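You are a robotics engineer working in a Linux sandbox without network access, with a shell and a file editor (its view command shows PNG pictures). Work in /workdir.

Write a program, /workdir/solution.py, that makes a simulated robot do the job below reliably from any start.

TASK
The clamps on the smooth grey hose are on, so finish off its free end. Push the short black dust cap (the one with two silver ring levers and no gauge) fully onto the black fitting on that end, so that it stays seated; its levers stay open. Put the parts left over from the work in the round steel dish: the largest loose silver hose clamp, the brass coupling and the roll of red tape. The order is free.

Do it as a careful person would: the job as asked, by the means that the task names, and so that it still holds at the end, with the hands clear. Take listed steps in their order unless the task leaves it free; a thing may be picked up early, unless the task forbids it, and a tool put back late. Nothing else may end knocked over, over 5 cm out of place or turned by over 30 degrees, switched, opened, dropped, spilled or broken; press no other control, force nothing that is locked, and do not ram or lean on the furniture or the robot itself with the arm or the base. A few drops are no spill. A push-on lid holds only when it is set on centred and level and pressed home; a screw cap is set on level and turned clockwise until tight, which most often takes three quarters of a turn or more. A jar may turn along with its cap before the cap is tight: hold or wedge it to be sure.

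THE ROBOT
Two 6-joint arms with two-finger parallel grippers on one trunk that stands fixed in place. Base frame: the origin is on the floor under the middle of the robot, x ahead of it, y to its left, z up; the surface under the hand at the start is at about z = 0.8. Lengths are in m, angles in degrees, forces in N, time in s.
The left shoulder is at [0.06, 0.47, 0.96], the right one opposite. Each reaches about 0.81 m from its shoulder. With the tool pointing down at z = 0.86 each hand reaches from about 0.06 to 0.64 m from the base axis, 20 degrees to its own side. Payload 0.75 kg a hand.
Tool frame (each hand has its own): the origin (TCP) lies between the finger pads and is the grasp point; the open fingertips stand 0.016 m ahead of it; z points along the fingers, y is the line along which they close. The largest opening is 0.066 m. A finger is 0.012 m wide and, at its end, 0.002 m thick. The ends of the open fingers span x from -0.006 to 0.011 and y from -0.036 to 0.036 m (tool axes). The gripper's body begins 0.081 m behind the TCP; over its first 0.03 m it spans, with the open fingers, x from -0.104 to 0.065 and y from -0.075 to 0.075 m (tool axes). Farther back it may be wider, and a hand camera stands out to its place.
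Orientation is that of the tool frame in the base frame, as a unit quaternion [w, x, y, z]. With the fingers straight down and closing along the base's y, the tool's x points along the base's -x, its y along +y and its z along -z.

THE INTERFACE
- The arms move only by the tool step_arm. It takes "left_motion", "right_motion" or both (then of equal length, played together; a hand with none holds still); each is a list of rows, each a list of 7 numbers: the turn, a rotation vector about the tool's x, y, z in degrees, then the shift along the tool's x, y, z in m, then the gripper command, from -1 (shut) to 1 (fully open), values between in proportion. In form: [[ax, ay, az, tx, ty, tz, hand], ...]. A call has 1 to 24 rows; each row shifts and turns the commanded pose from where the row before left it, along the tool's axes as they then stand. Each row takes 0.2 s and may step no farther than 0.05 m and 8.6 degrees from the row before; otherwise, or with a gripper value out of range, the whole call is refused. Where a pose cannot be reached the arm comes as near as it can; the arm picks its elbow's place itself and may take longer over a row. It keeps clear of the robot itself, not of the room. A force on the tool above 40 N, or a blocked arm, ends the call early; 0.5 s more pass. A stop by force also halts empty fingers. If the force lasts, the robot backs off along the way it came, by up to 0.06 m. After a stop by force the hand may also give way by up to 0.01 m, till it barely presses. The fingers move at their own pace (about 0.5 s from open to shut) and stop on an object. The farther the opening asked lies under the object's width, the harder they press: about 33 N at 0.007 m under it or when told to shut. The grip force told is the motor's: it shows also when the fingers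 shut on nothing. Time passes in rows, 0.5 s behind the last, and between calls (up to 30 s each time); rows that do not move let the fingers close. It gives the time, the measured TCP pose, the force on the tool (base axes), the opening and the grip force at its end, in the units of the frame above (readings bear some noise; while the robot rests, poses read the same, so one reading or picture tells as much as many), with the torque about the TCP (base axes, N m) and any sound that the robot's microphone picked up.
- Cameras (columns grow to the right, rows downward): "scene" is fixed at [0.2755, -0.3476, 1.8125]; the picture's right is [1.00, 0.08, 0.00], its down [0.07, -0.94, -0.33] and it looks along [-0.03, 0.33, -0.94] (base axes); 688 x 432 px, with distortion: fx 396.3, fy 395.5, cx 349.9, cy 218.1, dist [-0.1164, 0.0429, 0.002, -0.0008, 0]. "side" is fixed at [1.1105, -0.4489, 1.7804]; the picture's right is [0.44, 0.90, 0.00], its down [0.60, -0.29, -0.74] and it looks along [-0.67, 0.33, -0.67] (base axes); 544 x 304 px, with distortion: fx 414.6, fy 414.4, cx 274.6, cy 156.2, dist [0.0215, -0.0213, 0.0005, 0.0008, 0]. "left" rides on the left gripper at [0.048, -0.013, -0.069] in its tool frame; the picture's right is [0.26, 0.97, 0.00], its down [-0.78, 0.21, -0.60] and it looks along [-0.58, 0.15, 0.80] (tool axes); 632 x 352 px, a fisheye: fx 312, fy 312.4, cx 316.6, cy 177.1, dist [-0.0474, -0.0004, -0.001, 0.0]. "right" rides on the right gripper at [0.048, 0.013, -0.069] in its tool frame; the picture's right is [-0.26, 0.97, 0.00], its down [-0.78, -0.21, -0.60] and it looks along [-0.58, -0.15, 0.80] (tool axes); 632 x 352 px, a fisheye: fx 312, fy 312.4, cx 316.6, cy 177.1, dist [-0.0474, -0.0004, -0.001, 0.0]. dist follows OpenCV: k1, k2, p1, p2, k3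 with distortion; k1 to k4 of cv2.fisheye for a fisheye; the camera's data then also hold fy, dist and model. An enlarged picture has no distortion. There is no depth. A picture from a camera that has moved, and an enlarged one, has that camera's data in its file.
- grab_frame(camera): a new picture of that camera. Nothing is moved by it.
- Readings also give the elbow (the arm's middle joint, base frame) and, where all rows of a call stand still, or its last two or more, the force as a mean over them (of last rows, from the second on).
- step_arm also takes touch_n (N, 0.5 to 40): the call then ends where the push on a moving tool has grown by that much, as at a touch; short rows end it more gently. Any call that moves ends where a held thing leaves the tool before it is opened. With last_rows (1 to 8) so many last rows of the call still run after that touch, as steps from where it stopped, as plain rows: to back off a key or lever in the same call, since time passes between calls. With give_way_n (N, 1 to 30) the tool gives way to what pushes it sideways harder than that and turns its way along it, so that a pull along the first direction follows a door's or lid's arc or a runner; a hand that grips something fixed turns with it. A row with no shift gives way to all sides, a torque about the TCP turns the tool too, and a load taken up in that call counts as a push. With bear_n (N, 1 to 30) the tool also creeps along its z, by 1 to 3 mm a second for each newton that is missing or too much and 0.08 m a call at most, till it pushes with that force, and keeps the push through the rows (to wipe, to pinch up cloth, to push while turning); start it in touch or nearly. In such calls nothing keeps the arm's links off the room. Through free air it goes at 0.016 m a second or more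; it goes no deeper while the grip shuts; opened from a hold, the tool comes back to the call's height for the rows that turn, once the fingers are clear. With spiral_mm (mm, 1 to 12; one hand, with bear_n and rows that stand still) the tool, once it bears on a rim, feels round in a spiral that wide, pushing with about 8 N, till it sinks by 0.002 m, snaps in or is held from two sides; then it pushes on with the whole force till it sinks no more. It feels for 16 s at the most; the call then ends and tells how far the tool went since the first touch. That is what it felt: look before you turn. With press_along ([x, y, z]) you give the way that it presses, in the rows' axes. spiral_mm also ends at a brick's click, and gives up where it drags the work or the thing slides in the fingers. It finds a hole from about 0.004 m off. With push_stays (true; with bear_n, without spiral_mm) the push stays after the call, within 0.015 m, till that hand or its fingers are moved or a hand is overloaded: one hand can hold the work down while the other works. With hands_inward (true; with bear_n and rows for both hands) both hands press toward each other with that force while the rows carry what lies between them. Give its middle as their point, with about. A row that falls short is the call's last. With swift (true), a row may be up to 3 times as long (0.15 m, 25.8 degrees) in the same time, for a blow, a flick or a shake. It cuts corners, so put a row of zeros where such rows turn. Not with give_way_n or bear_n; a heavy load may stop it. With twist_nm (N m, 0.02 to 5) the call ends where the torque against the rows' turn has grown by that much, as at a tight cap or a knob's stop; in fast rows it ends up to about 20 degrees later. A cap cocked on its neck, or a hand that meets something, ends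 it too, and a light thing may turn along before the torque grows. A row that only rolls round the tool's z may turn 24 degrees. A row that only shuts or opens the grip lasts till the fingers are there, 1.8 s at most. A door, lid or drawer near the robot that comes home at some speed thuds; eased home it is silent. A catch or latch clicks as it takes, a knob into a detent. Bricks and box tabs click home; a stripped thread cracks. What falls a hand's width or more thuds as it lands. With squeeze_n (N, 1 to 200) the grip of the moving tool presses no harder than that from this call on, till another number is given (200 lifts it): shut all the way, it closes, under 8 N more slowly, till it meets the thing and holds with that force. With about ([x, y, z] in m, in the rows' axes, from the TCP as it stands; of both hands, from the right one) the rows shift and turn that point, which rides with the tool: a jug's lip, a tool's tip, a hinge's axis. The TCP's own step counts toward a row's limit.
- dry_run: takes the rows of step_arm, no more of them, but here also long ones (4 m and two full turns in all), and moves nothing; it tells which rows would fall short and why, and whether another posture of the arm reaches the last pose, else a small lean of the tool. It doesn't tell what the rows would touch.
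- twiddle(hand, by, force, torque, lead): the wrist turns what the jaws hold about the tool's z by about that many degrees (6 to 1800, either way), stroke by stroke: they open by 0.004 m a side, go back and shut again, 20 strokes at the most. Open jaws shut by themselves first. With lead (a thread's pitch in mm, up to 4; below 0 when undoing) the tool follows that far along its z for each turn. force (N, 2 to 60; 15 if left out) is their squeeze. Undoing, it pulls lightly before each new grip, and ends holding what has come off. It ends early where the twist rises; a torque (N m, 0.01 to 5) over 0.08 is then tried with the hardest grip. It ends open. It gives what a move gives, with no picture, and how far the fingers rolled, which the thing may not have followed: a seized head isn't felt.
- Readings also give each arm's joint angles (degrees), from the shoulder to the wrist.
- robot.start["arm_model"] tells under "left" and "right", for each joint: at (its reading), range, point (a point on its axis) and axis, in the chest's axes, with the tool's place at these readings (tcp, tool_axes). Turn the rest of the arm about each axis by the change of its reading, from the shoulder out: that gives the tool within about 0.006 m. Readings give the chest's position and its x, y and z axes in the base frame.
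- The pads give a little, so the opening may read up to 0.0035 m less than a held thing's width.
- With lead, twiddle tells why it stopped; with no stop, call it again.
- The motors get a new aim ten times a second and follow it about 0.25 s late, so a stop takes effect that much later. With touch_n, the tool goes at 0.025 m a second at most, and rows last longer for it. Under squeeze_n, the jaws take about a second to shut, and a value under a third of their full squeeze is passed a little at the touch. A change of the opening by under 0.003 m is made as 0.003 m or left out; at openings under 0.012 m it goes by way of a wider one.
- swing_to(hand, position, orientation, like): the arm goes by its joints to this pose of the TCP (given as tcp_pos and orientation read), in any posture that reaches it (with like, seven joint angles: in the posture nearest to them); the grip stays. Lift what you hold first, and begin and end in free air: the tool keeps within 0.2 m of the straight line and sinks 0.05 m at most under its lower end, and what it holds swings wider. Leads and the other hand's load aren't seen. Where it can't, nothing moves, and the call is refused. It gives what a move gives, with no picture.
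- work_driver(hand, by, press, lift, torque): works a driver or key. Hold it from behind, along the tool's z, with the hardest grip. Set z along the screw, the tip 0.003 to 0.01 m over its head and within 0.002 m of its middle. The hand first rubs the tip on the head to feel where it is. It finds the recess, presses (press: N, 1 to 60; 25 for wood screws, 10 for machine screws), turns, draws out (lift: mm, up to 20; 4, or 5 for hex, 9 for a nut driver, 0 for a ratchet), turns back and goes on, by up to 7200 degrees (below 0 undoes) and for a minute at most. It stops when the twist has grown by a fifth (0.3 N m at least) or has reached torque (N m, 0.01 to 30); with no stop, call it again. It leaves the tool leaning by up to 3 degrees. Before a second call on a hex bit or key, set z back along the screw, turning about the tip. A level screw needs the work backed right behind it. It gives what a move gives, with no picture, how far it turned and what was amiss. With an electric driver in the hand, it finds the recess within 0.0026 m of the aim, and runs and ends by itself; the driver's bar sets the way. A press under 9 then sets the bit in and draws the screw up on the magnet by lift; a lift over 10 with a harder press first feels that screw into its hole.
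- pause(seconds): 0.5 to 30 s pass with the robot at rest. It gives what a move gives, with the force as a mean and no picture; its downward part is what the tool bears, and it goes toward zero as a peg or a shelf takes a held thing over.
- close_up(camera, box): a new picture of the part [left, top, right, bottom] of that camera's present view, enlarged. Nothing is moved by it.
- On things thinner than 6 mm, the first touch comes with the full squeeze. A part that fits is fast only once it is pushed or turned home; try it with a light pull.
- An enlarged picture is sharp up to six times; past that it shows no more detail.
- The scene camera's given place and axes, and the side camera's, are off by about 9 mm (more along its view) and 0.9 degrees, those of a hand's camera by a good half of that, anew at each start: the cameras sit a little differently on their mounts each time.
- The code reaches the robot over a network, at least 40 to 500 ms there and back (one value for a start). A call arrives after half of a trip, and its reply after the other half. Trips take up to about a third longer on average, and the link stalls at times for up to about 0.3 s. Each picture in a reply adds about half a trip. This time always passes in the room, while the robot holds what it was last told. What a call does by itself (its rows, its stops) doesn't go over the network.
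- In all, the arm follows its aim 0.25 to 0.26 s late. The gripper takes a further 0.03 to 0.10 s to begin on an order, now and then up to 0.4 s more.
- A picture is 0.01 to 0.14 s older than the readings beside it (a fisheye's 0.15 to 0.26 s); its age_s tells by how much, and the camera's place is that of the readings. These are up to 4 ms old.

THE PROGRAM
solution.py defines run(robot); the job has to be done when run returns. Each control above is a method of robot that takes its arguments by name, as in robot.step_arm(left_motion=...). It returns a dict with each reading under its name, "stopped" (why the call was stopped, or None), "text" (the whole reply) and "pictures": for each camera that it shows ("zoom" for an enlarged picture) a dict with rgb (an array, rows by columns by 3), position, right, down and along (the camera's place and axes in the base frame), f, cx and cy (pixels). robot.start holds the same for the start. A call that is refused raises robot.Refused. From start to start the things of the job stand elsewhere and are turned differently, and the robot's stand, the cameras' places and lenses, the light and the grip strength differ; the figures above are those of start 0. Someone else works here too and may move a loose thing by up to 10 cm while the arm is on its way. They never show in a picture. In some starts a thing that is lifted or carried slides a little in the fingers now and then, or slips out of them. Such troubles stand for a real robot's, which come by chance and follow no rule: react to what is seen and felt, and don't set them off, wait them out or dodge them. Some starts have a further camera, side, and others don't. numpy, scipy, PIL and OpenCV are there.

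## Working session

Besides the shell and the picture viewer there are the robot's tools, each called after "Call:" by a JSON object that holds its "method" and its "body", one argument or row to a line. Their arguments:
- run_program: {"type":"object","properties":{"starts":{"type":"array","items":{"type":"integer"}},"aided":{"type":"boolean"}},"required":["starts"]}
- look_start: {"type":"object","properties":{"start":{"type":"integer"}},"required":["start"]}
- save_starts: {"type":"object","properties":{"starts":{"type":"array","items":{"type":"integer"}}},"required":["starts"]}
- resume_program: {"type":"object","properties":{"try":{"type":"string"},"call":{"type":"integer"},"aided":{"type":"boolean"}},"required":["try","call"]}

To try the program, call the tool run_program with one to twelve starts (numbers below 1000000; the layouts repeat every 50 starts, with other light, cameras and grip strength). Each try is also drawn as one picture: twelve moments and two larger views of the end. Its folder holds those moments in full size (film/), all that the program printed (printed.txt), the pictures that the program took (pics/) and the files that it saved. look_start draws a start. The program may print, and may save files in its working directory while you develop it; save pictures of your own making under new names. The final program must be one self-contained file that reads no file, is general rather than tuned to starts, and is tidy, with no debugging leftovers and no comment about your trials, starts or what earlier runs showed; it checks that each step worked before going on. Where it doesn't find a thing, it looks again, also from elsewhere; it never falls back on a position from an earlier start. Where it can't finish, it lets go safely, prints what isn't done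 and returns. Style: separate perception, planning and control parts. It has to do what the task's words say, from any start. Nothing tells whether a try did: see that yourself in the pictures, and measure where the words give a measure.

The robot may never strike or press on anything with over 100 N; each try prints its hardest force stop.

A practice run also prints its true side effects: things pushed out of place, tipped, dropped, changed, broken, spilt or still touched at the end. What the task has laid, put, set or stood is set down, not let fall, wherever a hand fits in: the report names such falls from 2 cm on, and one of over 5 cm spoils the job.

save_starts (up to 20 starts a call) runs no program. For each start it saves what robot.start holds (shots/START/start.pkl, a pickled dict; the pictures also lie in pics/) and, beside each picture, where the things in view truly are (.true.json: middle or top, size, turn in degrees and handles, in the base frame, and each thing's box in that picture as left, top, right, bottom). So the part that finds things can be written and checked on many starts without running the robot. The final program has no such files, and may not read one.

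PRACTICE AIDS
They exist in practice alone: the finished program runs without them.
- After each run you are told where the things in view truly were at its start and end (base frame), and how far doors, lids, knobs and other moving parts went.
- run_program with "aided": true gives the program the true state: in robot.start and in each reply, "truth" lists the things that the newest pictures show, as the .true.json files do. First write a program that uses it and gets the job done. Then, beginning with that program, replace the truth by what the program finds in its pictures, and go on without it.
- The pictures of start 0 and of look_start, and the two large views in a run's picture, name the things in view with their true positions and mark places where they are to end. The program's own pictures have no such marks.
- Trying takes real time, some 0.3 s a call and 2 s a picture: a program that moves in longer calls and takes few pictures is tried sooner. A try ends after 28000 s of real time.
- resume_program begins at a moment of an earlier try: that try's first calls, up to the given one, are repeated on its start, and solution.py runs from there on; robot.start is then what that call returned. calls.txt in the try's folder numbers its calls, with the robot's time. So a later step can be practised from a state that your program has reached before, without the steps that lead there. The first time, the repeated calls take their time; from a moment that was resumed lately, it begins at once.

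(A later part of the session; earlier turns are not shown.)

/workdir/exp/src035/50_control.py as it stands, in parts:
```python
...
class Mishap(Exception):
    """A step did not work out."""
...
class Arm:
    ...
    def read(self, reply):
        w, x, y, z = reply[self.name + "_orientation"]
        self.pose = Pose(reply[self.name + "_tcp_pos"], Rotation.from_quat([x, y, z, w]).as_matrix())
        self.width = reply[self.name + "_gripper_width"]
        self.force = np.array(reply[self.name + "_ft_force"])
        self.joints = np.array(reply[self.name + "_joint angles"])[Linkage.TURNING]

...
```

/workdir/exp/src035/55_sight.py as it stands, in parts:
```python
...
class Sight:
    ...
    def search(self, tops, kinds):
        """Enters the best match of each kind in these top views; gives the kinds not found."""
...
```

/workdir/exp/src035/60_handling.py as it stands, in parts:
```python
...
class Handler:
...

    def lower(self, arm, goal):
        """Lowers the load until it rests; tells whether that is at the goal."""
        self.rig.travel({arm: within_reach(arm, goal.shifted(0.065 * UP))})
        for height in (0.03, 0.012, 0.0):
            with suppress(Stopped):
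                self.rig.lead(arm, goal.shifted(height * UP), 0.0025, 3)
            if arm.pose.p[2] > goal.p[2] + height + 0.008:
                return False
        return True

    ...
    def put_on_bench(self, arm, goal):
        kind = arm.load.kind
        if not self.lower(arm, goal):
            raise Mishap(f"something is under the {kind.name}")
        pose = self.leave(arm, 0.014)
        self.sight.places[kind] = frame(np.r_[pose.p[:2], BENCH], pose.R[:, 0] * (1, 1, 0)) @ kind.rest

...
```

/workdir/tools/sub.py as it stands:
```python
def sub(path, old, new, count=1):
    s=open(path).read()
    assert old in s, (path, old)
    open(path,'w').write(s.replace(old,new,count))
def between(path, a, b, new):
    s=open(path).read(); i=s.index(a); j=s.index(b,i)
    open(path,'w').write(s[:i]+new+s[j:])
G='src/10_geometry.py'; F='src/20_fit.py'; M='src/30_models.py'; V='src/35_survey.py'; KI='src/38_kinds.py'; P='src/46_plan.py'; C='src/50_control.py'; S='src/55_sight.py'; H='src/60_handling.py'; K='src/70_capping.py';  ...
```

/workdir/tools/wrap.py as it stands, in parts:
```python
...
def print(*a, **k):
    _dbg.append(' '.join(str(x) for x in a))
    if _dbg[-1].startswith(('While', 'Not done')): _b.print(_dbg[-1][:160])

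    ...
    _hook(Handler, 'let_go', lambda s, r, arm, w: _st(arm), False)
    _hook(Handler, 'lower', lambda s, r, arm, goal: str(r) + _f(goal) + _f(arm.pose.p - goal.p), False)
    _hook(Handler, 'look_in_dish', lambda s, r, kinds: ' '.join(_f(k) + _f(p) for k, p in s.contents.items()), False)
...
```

```bash
cd /workdir; cat > exp/lo.py <<'EOF'
import glob,re,numpy as np
rows=[]
for d in sorted(glob.glob('runs/0[23]*_start*')):
    if int(d[5:8])<26: continue
    try: L=open(d+'/dbg.txt').read().split('\n')
    except: continue
    z=None; zc=None
    for i,l in enumerate(L):
        if l.startswith('  fit'):
            m=re.search(r'at \[(.*?)\]',l); z=float(m[1].split()[2])
        if 'close_on:' in l: zc=z; cl=l
        if 'lower:' in l:
            nxt=' '.join(L[i+1:i+3])
            kind='dish' if ('put_in_dish' in nxt or L[i+1].startswith('  fit')) else 'back' if 'put_back' in L[i-1] else 'bench'
            m=re.search(r'lower: (\w+)\((.*?) y.*?p(.*?)\)\[(.*?)\]',l)
            off=float(m[4].split()[2]); lg=re.search(r'off\[(.*?)\].*s([\d.]+)',L[i+1])
            rows.append((kind,d[5:],cl.split()[2],re.search(r'w[\d.]+',cl)[0],zc,m[1],off,lg[1].split()[2] if lg else '',lg[2] if lg else ''))
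for r in rows:
    if r[0]=='bench': print(*r)
print('dish',np.round(np.sort([r[6] for r in rows if r[0]=='dish']),0))
EOF
python3 exp/lo.py
```

```text
bench 026_start25 L w22.0 0.801 True -0.7 -5. 0.479
bench 026_start25 L w42.8 0.805 True -1.8 -4. 0.447
bench 026_start25 R w13.0 0.8 True 2.3 -8. 0.536
bench 026_start25 L w12.8 0.804 False 9.3 -8. 0.398
bench 027_start34 L w43.2 0.808 True 1.2 -9. 0.471
bench 027_start34 R w13.6 0.799 True 1.8 -4. 0.552
bench 027_start34 L w13.4 0.803 True 2.1 -10. 0.419
bench 028_start25 L w22.0 0.801 True -0.7 -5. 0.479
bench 028_start25 L w42.8 0.805 True -1.8 -4. 0.447
bench 028_start25 R w13.0 0.8 True 2.3 -8. 0.536
bench 028_start25 L w12.8 0.804 False 9.3 -8. 0.398
bench 029_start24 R w21.5 0.796 True -0.1 -5. 0.516
bench 029_start24 L w51.3 0.798 True 4.5 -12. 0.456
bench 029_start24 L w43.0 0.802 True 2.9 -14. 0.443
bench 029_start24 R w13.1 0.797 True 0.6 -4. 0.551
bench 029_start24 L w13.8 0.798 True 0.9 -9. 0.412
bench 029_start34 R w51.4 0.797 True 0.3 -7. 0.543
bench 029_start34 L w21.4 0.796 True 1.0 -5. 0.453
bench 029_start34 L w48.4 0.805 True 1.2 -4. 0.499
bench 029_start34 R w13.6 0.799 True 1.8 -2. 0.551
bench 029_start34 L w13.6 0.799 False 11.1 -5. 0.443
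bench 029_start8 L w51.3 0.801 True 0.8 -7. 0.446
bench 029_start8 L w43.0 0.808 True 5.4 -12. 0.445
bench 029_start8 R w13.9 0.799 True 0.2 2. 0.545
bench 029_start8 L w13.7 0.802 False 9.1 -8. 0.389
bench 029_start8 R w23.1 0.819 True 0.6 1. 0.442
bench 029_start9 L w51.1 0.793 True -0.3 -7. 0.455
bench 029_start9 R w43.0 0.801 True 2.7 -11. 0.556
bench 029_start9 L w42.6 0.8 True 2.2 -11. 0.442
bench 029_start9 R w13.0 0.799 True 0.6 -8. 0.558
bench 029_start9 L w13.4 0.793 True 1.1 -9. 0.411
bench 030_start12 L w51.2 0.8 True 1.7 -6. 0.470
bench 030_start12 L w43.2 0.8 True 2.6 -11. 0.432
bench 030_start12 R w13.8 0.799 True 2.4 -5. 0.572
bench 030_start12 L w13.4 0.798 True 1.0 -8. 0.399
bench 030_start25 L w29.3 0.803 True -0.3 -7. 0.459
bench 030_start25 L w42.3 0.803 True 4.6 -8. 0.447
bench 030_start25 R w13.3 0.8 True 2.2 -8. 0.536
bench 030_start25 L w12.8 0.804 False 8.0 -7. 0.401
bench 030_start29 L w51.2 0.798 True 0.4 -5. 0.409
bench 030_start29 L w49.0 0.803 True 1.1 -6. 0.371
bench 030_start29 R w12.9 0.798 True 0.4 -5. 0.555
bench 030_start29 L w13.7 0.8 True 1.7 -7. 0.343
bench 030_start33 L w28.5 0.798 True 1.5 -8. 0.496
bench 030_start33 L w43.0 0.8 True 3.1 -8. 0.503
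bench 030_start33 R w13.0 0.8 True 3.2 -10. 0.505
bench 030_start33 L w12.7 0.798 True 6.9 -11. 0.420
bench 030_start4 L w28.8 0.797 True 1.0 -8. 0.409
bench 030_start4 L w41.3 0.8 True 2.8 -12. 0.402
bench 030_start4 R w14.0 0.8 True 2.8 -14. 0.549
bench 030_start4 L w13.2 0.799 True 0.7 -8. 0.354
bench 030_start8 L w51.4 0.8 True 4.3 -10. 0.452
bench 030_start8 L w43.2 0.813 True 4.7 -10. 0.412
bench 030_start8 R w13.8 0.799 True 2.2 -4. 0.545
bench 030_start8 L w13.7 0.801 True 1.0 -8. 0.405
bench 031_start50 L w51.2 0.798 True 0.5 -8. 0.398
bench 031_start50 L w41.3 0.802 True 1.1 -9. 0.379
bench 031_start50 R w13.0 0.799 True 1.9 -5. 0.489
bench 031_start50 L w12.7 0.801 True 0.8 -9. 0.313
bench 031_start52 L w51.2 0.8 True 0.2 -8. 0.425
bench 031_start52 L w42.6 0.803 True 2.8 -12. 0.396
bench 031_start52 R w13.2 0.8 True 4.7 -10. 0.509
bench 031_start52 L w13.5 0.801 False 9.6 -17. 0.364
bench 031_start55 L w51.0 0.8 True 0.5 -8. 0.448
bench 031_start55 L w41.4 0.805 True 6.4 -11. 0.417
bench 031_start55 R w12.9 0.8 True 4.5 -13. 0.508
bench 031_start55 L w13.7 0.802 False 11.2 -8. 0.383
bench 031_start61 L w51.3 0.795 True 0.4 -7. 0.472
bench 031_start61 L w50.0 0.8 True 6.7 -14. 0.442
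bench 031_start61 R w13.8 0.798 True 2.2 -9. 0.530
bench 031_start61 L w13.5 0.794 True 0.2 -9. 0.437
bench 031_start63 L w28.4 0.797 True -0.0 -5. 0.405
bench 031_start63 L w42.4 0.8 True 1.9 -7. 0.386
bench 031_start63 L w12.7 0.8 True 0.9 -5. 0.322
bench 031_start64 L w51.1 0.798 True 2.0 -11. 0.412
bench 031_start64 L w41.3 0.8 True 1.5 -10. 0.389
bench 031_start64 R w13.4 0.8 True 2.1 -7. 0.492
bench 031_start64 L w13.5 0.799 True 1.2 -11. 0.354
bench 031_start66 L w51.1 0.798 True 0.3 -6. 0.421
bench 031_start66 L w43.2 0.805 True 0.8 -8. 0.382
bench 031_start66 L w14.4 0.806 True 0.4 -7. 0.328
bench 031_start67 L w28.1 0.797 True 1.5 -6. 0.425
bench 031_start67 L w43.2 0.8 True 3.7 -12. 0.408
bench 031_start67 R w12.9 0.795 True -0.3 -3. 0.552
bench 031_start67 L w13.8 0.797 True 5.3 -9. 0.365
bench 031_start81 L w51.0 0.794 True 0.7 -6. 0.450
bench 031_start81 L w42.7 0.799 True 4.4 -12. 0.466
bench 031_start81 R w13.4 0.8 True 2.3 -8. 0.559
bench 031_start81 L w13.6 0.797 True 7.4 -9. 0.416
bench 031_start81 R w22.0 0.821 True 0.6 -9. 0.479
bench 032_start70 L w51.2 0.795 True 0.1 -9. 0.506
bench 032_start70 L w41.6 0.802 True 1.2 -11. 0.484
bench 032_start70 R w12.8 0.797 True 1.0 -2. 0.546
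bench 032_start70 L w13.8 0.799 True 3.6 -14. 0.442
bench 032_start73 L w51.2 0.799 True -1.0 -4. 0.404
bench 032_start73 L w41.9 0.802 True -1.8 -6. 0.378
bench 032_start73 L w13.4 0.803 True 1.8 -5. 0.358
bench 032_start75 L w28.8 0.8 True 1.2 -9. 0.456
bench 032_start75 L w42.6 0.804 True 1.6 -9. 0.480
bench 032_start75 R w13.4 0.799 True 1.2 -7. 0.532
bench 032_start75 L w12.8 0.804 True 5.6 -9. 0.399
bench 032_start81 L w51.0 0.794 True 1.3 -5. 0.452
bench 032_start81 L w42.2 0.799 True 5.6 -10. 0.467
bench 032_start81 R w13.0 0.8 True 3.0 -10. 0.555
bench 032_start81 L w13.6 0.797 True 6.8 -9. 0.414
bench 032_start83 L w29.3 0.798 True 0.6 -6. 0.507
bench 032_start83 L w43.2 0.8 True 1.6 -9. 0.472
bench 032_start83 R w13.0 0.8 True 3.3 -15. 0.505
bench 032_start83 L w13.0 0.796 True 3.0 -9. 0.412
bench 032_start84 R w51.2 0.798 True 0.5 -4. 0.544
bench 032_start84 L w51.2 0.799 True 0.1 -5. 0.499
bench 032_start84 L w43.2 0.805 True 3.5 -8. 0.466
bench 032_start84 R w13.2 0.799 True 1.4 2. 0.555
bench 032_start84 L w13.6 0.799 False 10.2 -3. 0.435
bench 033_start13 L w28.5 0.794 True 0.4 -6. 0.405
bench 033_start13 L w42.2 0.798 True 1.2 -7. 0.378
bench 033_start13 L w12.9 0.798 True 6.3 -7. 0.325
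bench 033_start15 L w51.3 0.798 True 1.0 -5. 0.359
bench 033_start15 L w41.1 0.802 True 3.4 -11. 0.359
bench 033_start15 L w13.3 0.8 True 3.0 -8. 0.317
bench 033_start15 L w36.4 0.818 True 3.1 -9. 0.436
bench 033_start16 L w51.2 0.798 True -0.2 -4. 0.421
bench 033_start16 L w43.1 0.805 True 2.2 -10. 0.391
bench 033_start16 L w14.4 0.806 True 6.3 -6. 0.327
bench 033_start3 L w51.1 0.795 True -1.4 -7. 0.390
bench 033_start3 L w42.6 0.799 True 0.2 -6. 0.369
bench 033_start3 L w13.7 0.799 True 4.1 -8. 0.298
bench 034_start118 L w28.4 0.796 True -0.7 -5. 0.357
bench 034_start118 L w43.3 0.802 True 3.2 -15. 0.338
bench 034_start118 L w13.2 0.799 True 6.5 -8. 0.291
bench 034_start118 R w22.8 0.82 True 0.1 -4. 0.400
bench 034_start118 R w22.4 0.821 True 0.1 -1. 0.323
bench 034_start119 L w51.2 0.799 True 1.1 -6. 0.437
bench 034_start119 L w41.2 0.806 True 1.5 -12. 0.406
bench 034_start119 L w13.2 0.804 True 0.6 -9. 0.342
bench 034_start121 L w28.6 0.796 True 0.2 -6. 0.420
bench 034_start121 L w42.1 0.801 False 24.5 -6. 0.398
bench 034_start121 R w12.7 0.8 True 5.4 -8. 0.505
bench 034_start121 L w13.5 0.798 False 10.2 -12. 0.370
bench 034_start122 L w51.1 0.798 True 0.4 -7. 0.392
bench 034_start122 L w42.3 0.803 True 3.5 -12. 0.356
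bench 034_start122 L w13.6 0.799 True 0.3 -6. 0.346
bench 034_start126 L w51.0 0.799 True -0.1 -6. 0.397
bench 034_start126 L w42.6 0.803 True 3.0 -12. 0.363
bench 034_start126 L w13.0 0.802 True 1.2 -11. 0.335
bench 034_start127 L w51.2 0.798 True 0.6 -8. 0.460
bench 034_start127 L w42.4 0.801 True 1.0 -10. 0.431
bench 034_start127 R w12.9 0.799 True 1.3 -6. 0.546
bench 034_start127 L w13.5 0.799 True 1.8 -9. 0.396
bench 034_start130 L w51.0 0.797 True 1.6 -8. 0.432
bench 034_start130 L w42.5 0.803 True 3.3 -13. 0.405
bench 034_start130 R w13.6 0.799 True 1.9 -8. 0.543
bench 034_start130 L w12.9 0.799 True 1.7 -8. 0.373
bench 034_start132 L w27.9 0.799 True -0.3 -8. 0.436
bench 034_start132 L w43.1 0.801 True 1.5 -8. 0.405
bench 034_start132 R w13.9 0.798 True 0.6 -1. 0.495
bench 034_start132 L w13.6 0.8 True 0.9 -9. 0.348
bench 034_start135 L w51.2 0.796 True 3.5 -12. 0.436
bench 034_start135 L w49.3 0.801 True 0.7 -10. 0.405
bench 034_start135 R w13.4 0.798 True 0.8 -6. 0.543
bench 034_start135 L w13.4 0.796 True 0.4 -8. 0.370
bench 034_start137 L w51.2 0.796 True 1.4 -7. 0.433
bench 034_start137 L w43.2 0.801 True 2.2 -8. 0.400
bench 034_start137 L w12.8 0.797 True 0.6 -9. 0.367
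bench 034_start138 L w51.0 0.795 True 0.4 -5. 0.394
bench 034_start138 L w43.2 0.799 True 1.9 -5. 0.356
bench 034_start138 L w13.0 0.799 True 3.7 -6. 0.331
bench 034_start139 L w51.3 0.797 True 0.1 -6. 0.369
bench 034_start139 L w43.2 0.801 True 1.3 -10. 0.340
bench 034_start139 R w13.8 0.797 True 0.4 1. 0.508
bench 034_start139 L w13.6 0.8 True 4.7 -7. 0.305
bench 035_start118 R w22.1 0.822 True -0.0 -7. 0.403
bench 035_start120 R w13.3 0.801 True 2.1 -8. 0.556
bench 035_start121 R w13.0 0.8 True 1.8 -6. 0.526
bench 035_start132 R w13.9 0.798 True -1.3 -6. 0.552
bench 036_start101 R w13.6 0.8 True 3.1 -11. 0.488
bench 036_start107 R w13.7 0.799 True 1.3 -6. 0.548
bench 036_start109 R w43.0 0.802 True 2.3 -10. 0.553
bench 036_start109 R w12.9 0.8 True 1.7 -7. 0.552
bench 036_start110 R w14.1 0.804 False 8.5  
bench 036_start110 R w14.1 0.803 False 8.5  
bench 036_start110 R w13.8 0.802 True 5.9 -12. 0.547
bench 036_start124 R w12.9 0.798 True -0.0 -4. 0.552
bench 036_start136 R w13.1 0.798 True 0.6 -5. 0.486
dish [-1. -0. -0. -0. -0. -0. -0. -0. -0.  0. -0.  0.  0.  0.  0.  1.  1.  1.
  1.  1.  1.  1.  1.  1.  1.  1.  1.  1.  2.  2.  2.  2.  2.  2.  3.  3.
  3.  5.  7. 10.]
```

```bash
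cd /workdir; python3 - <<'EOF'
exec(open('tools/sub.py').read())
sub(H,'''    def lower(self, arm, goal):
        """Lowers the load until it rests; tells whether that is at the goal."""''','''    def lower(self, arm, goal, leeway=0.008):
        """Lowers the load until it rests; tells whether that is within the leeway of the goal's height."""''')
sub(H,"goal.p[2] + height + 0.008:","goal.p[2] + height + leeway:")
sub(H,"        if not self.lower(arm, goal):\n            raise Mishap(f\"something is under","        if not self.lower(arm, goal, leeway=0.012):\n            raise Mishap(f\"something is under")
EOF
sed -i "s/_hook(Handler, 'lower', lambda s, r, arm, goal:/_hook(Handler, 'lower', lambda s, r, arm, goal, **k:/" tools/wrap.py; grep -n "leeway" src/*.py; tools/build.sh src/90_main.py
```

```text
src/60_handling.py:95:    def lower(self, arm, goal, leeway=0.008):
src/60_handling.py:96:        """Lowers the load until it rests; tells whether that is within the leeway of the goal's height."""
src/60_handling.py:101:            if arm.pose.p[2] > goal.p[2] + height + leeway:
src/60_handling.py:114:        if not self.lower(arm, goal, leeway=0.012):
2089 solution.py
```

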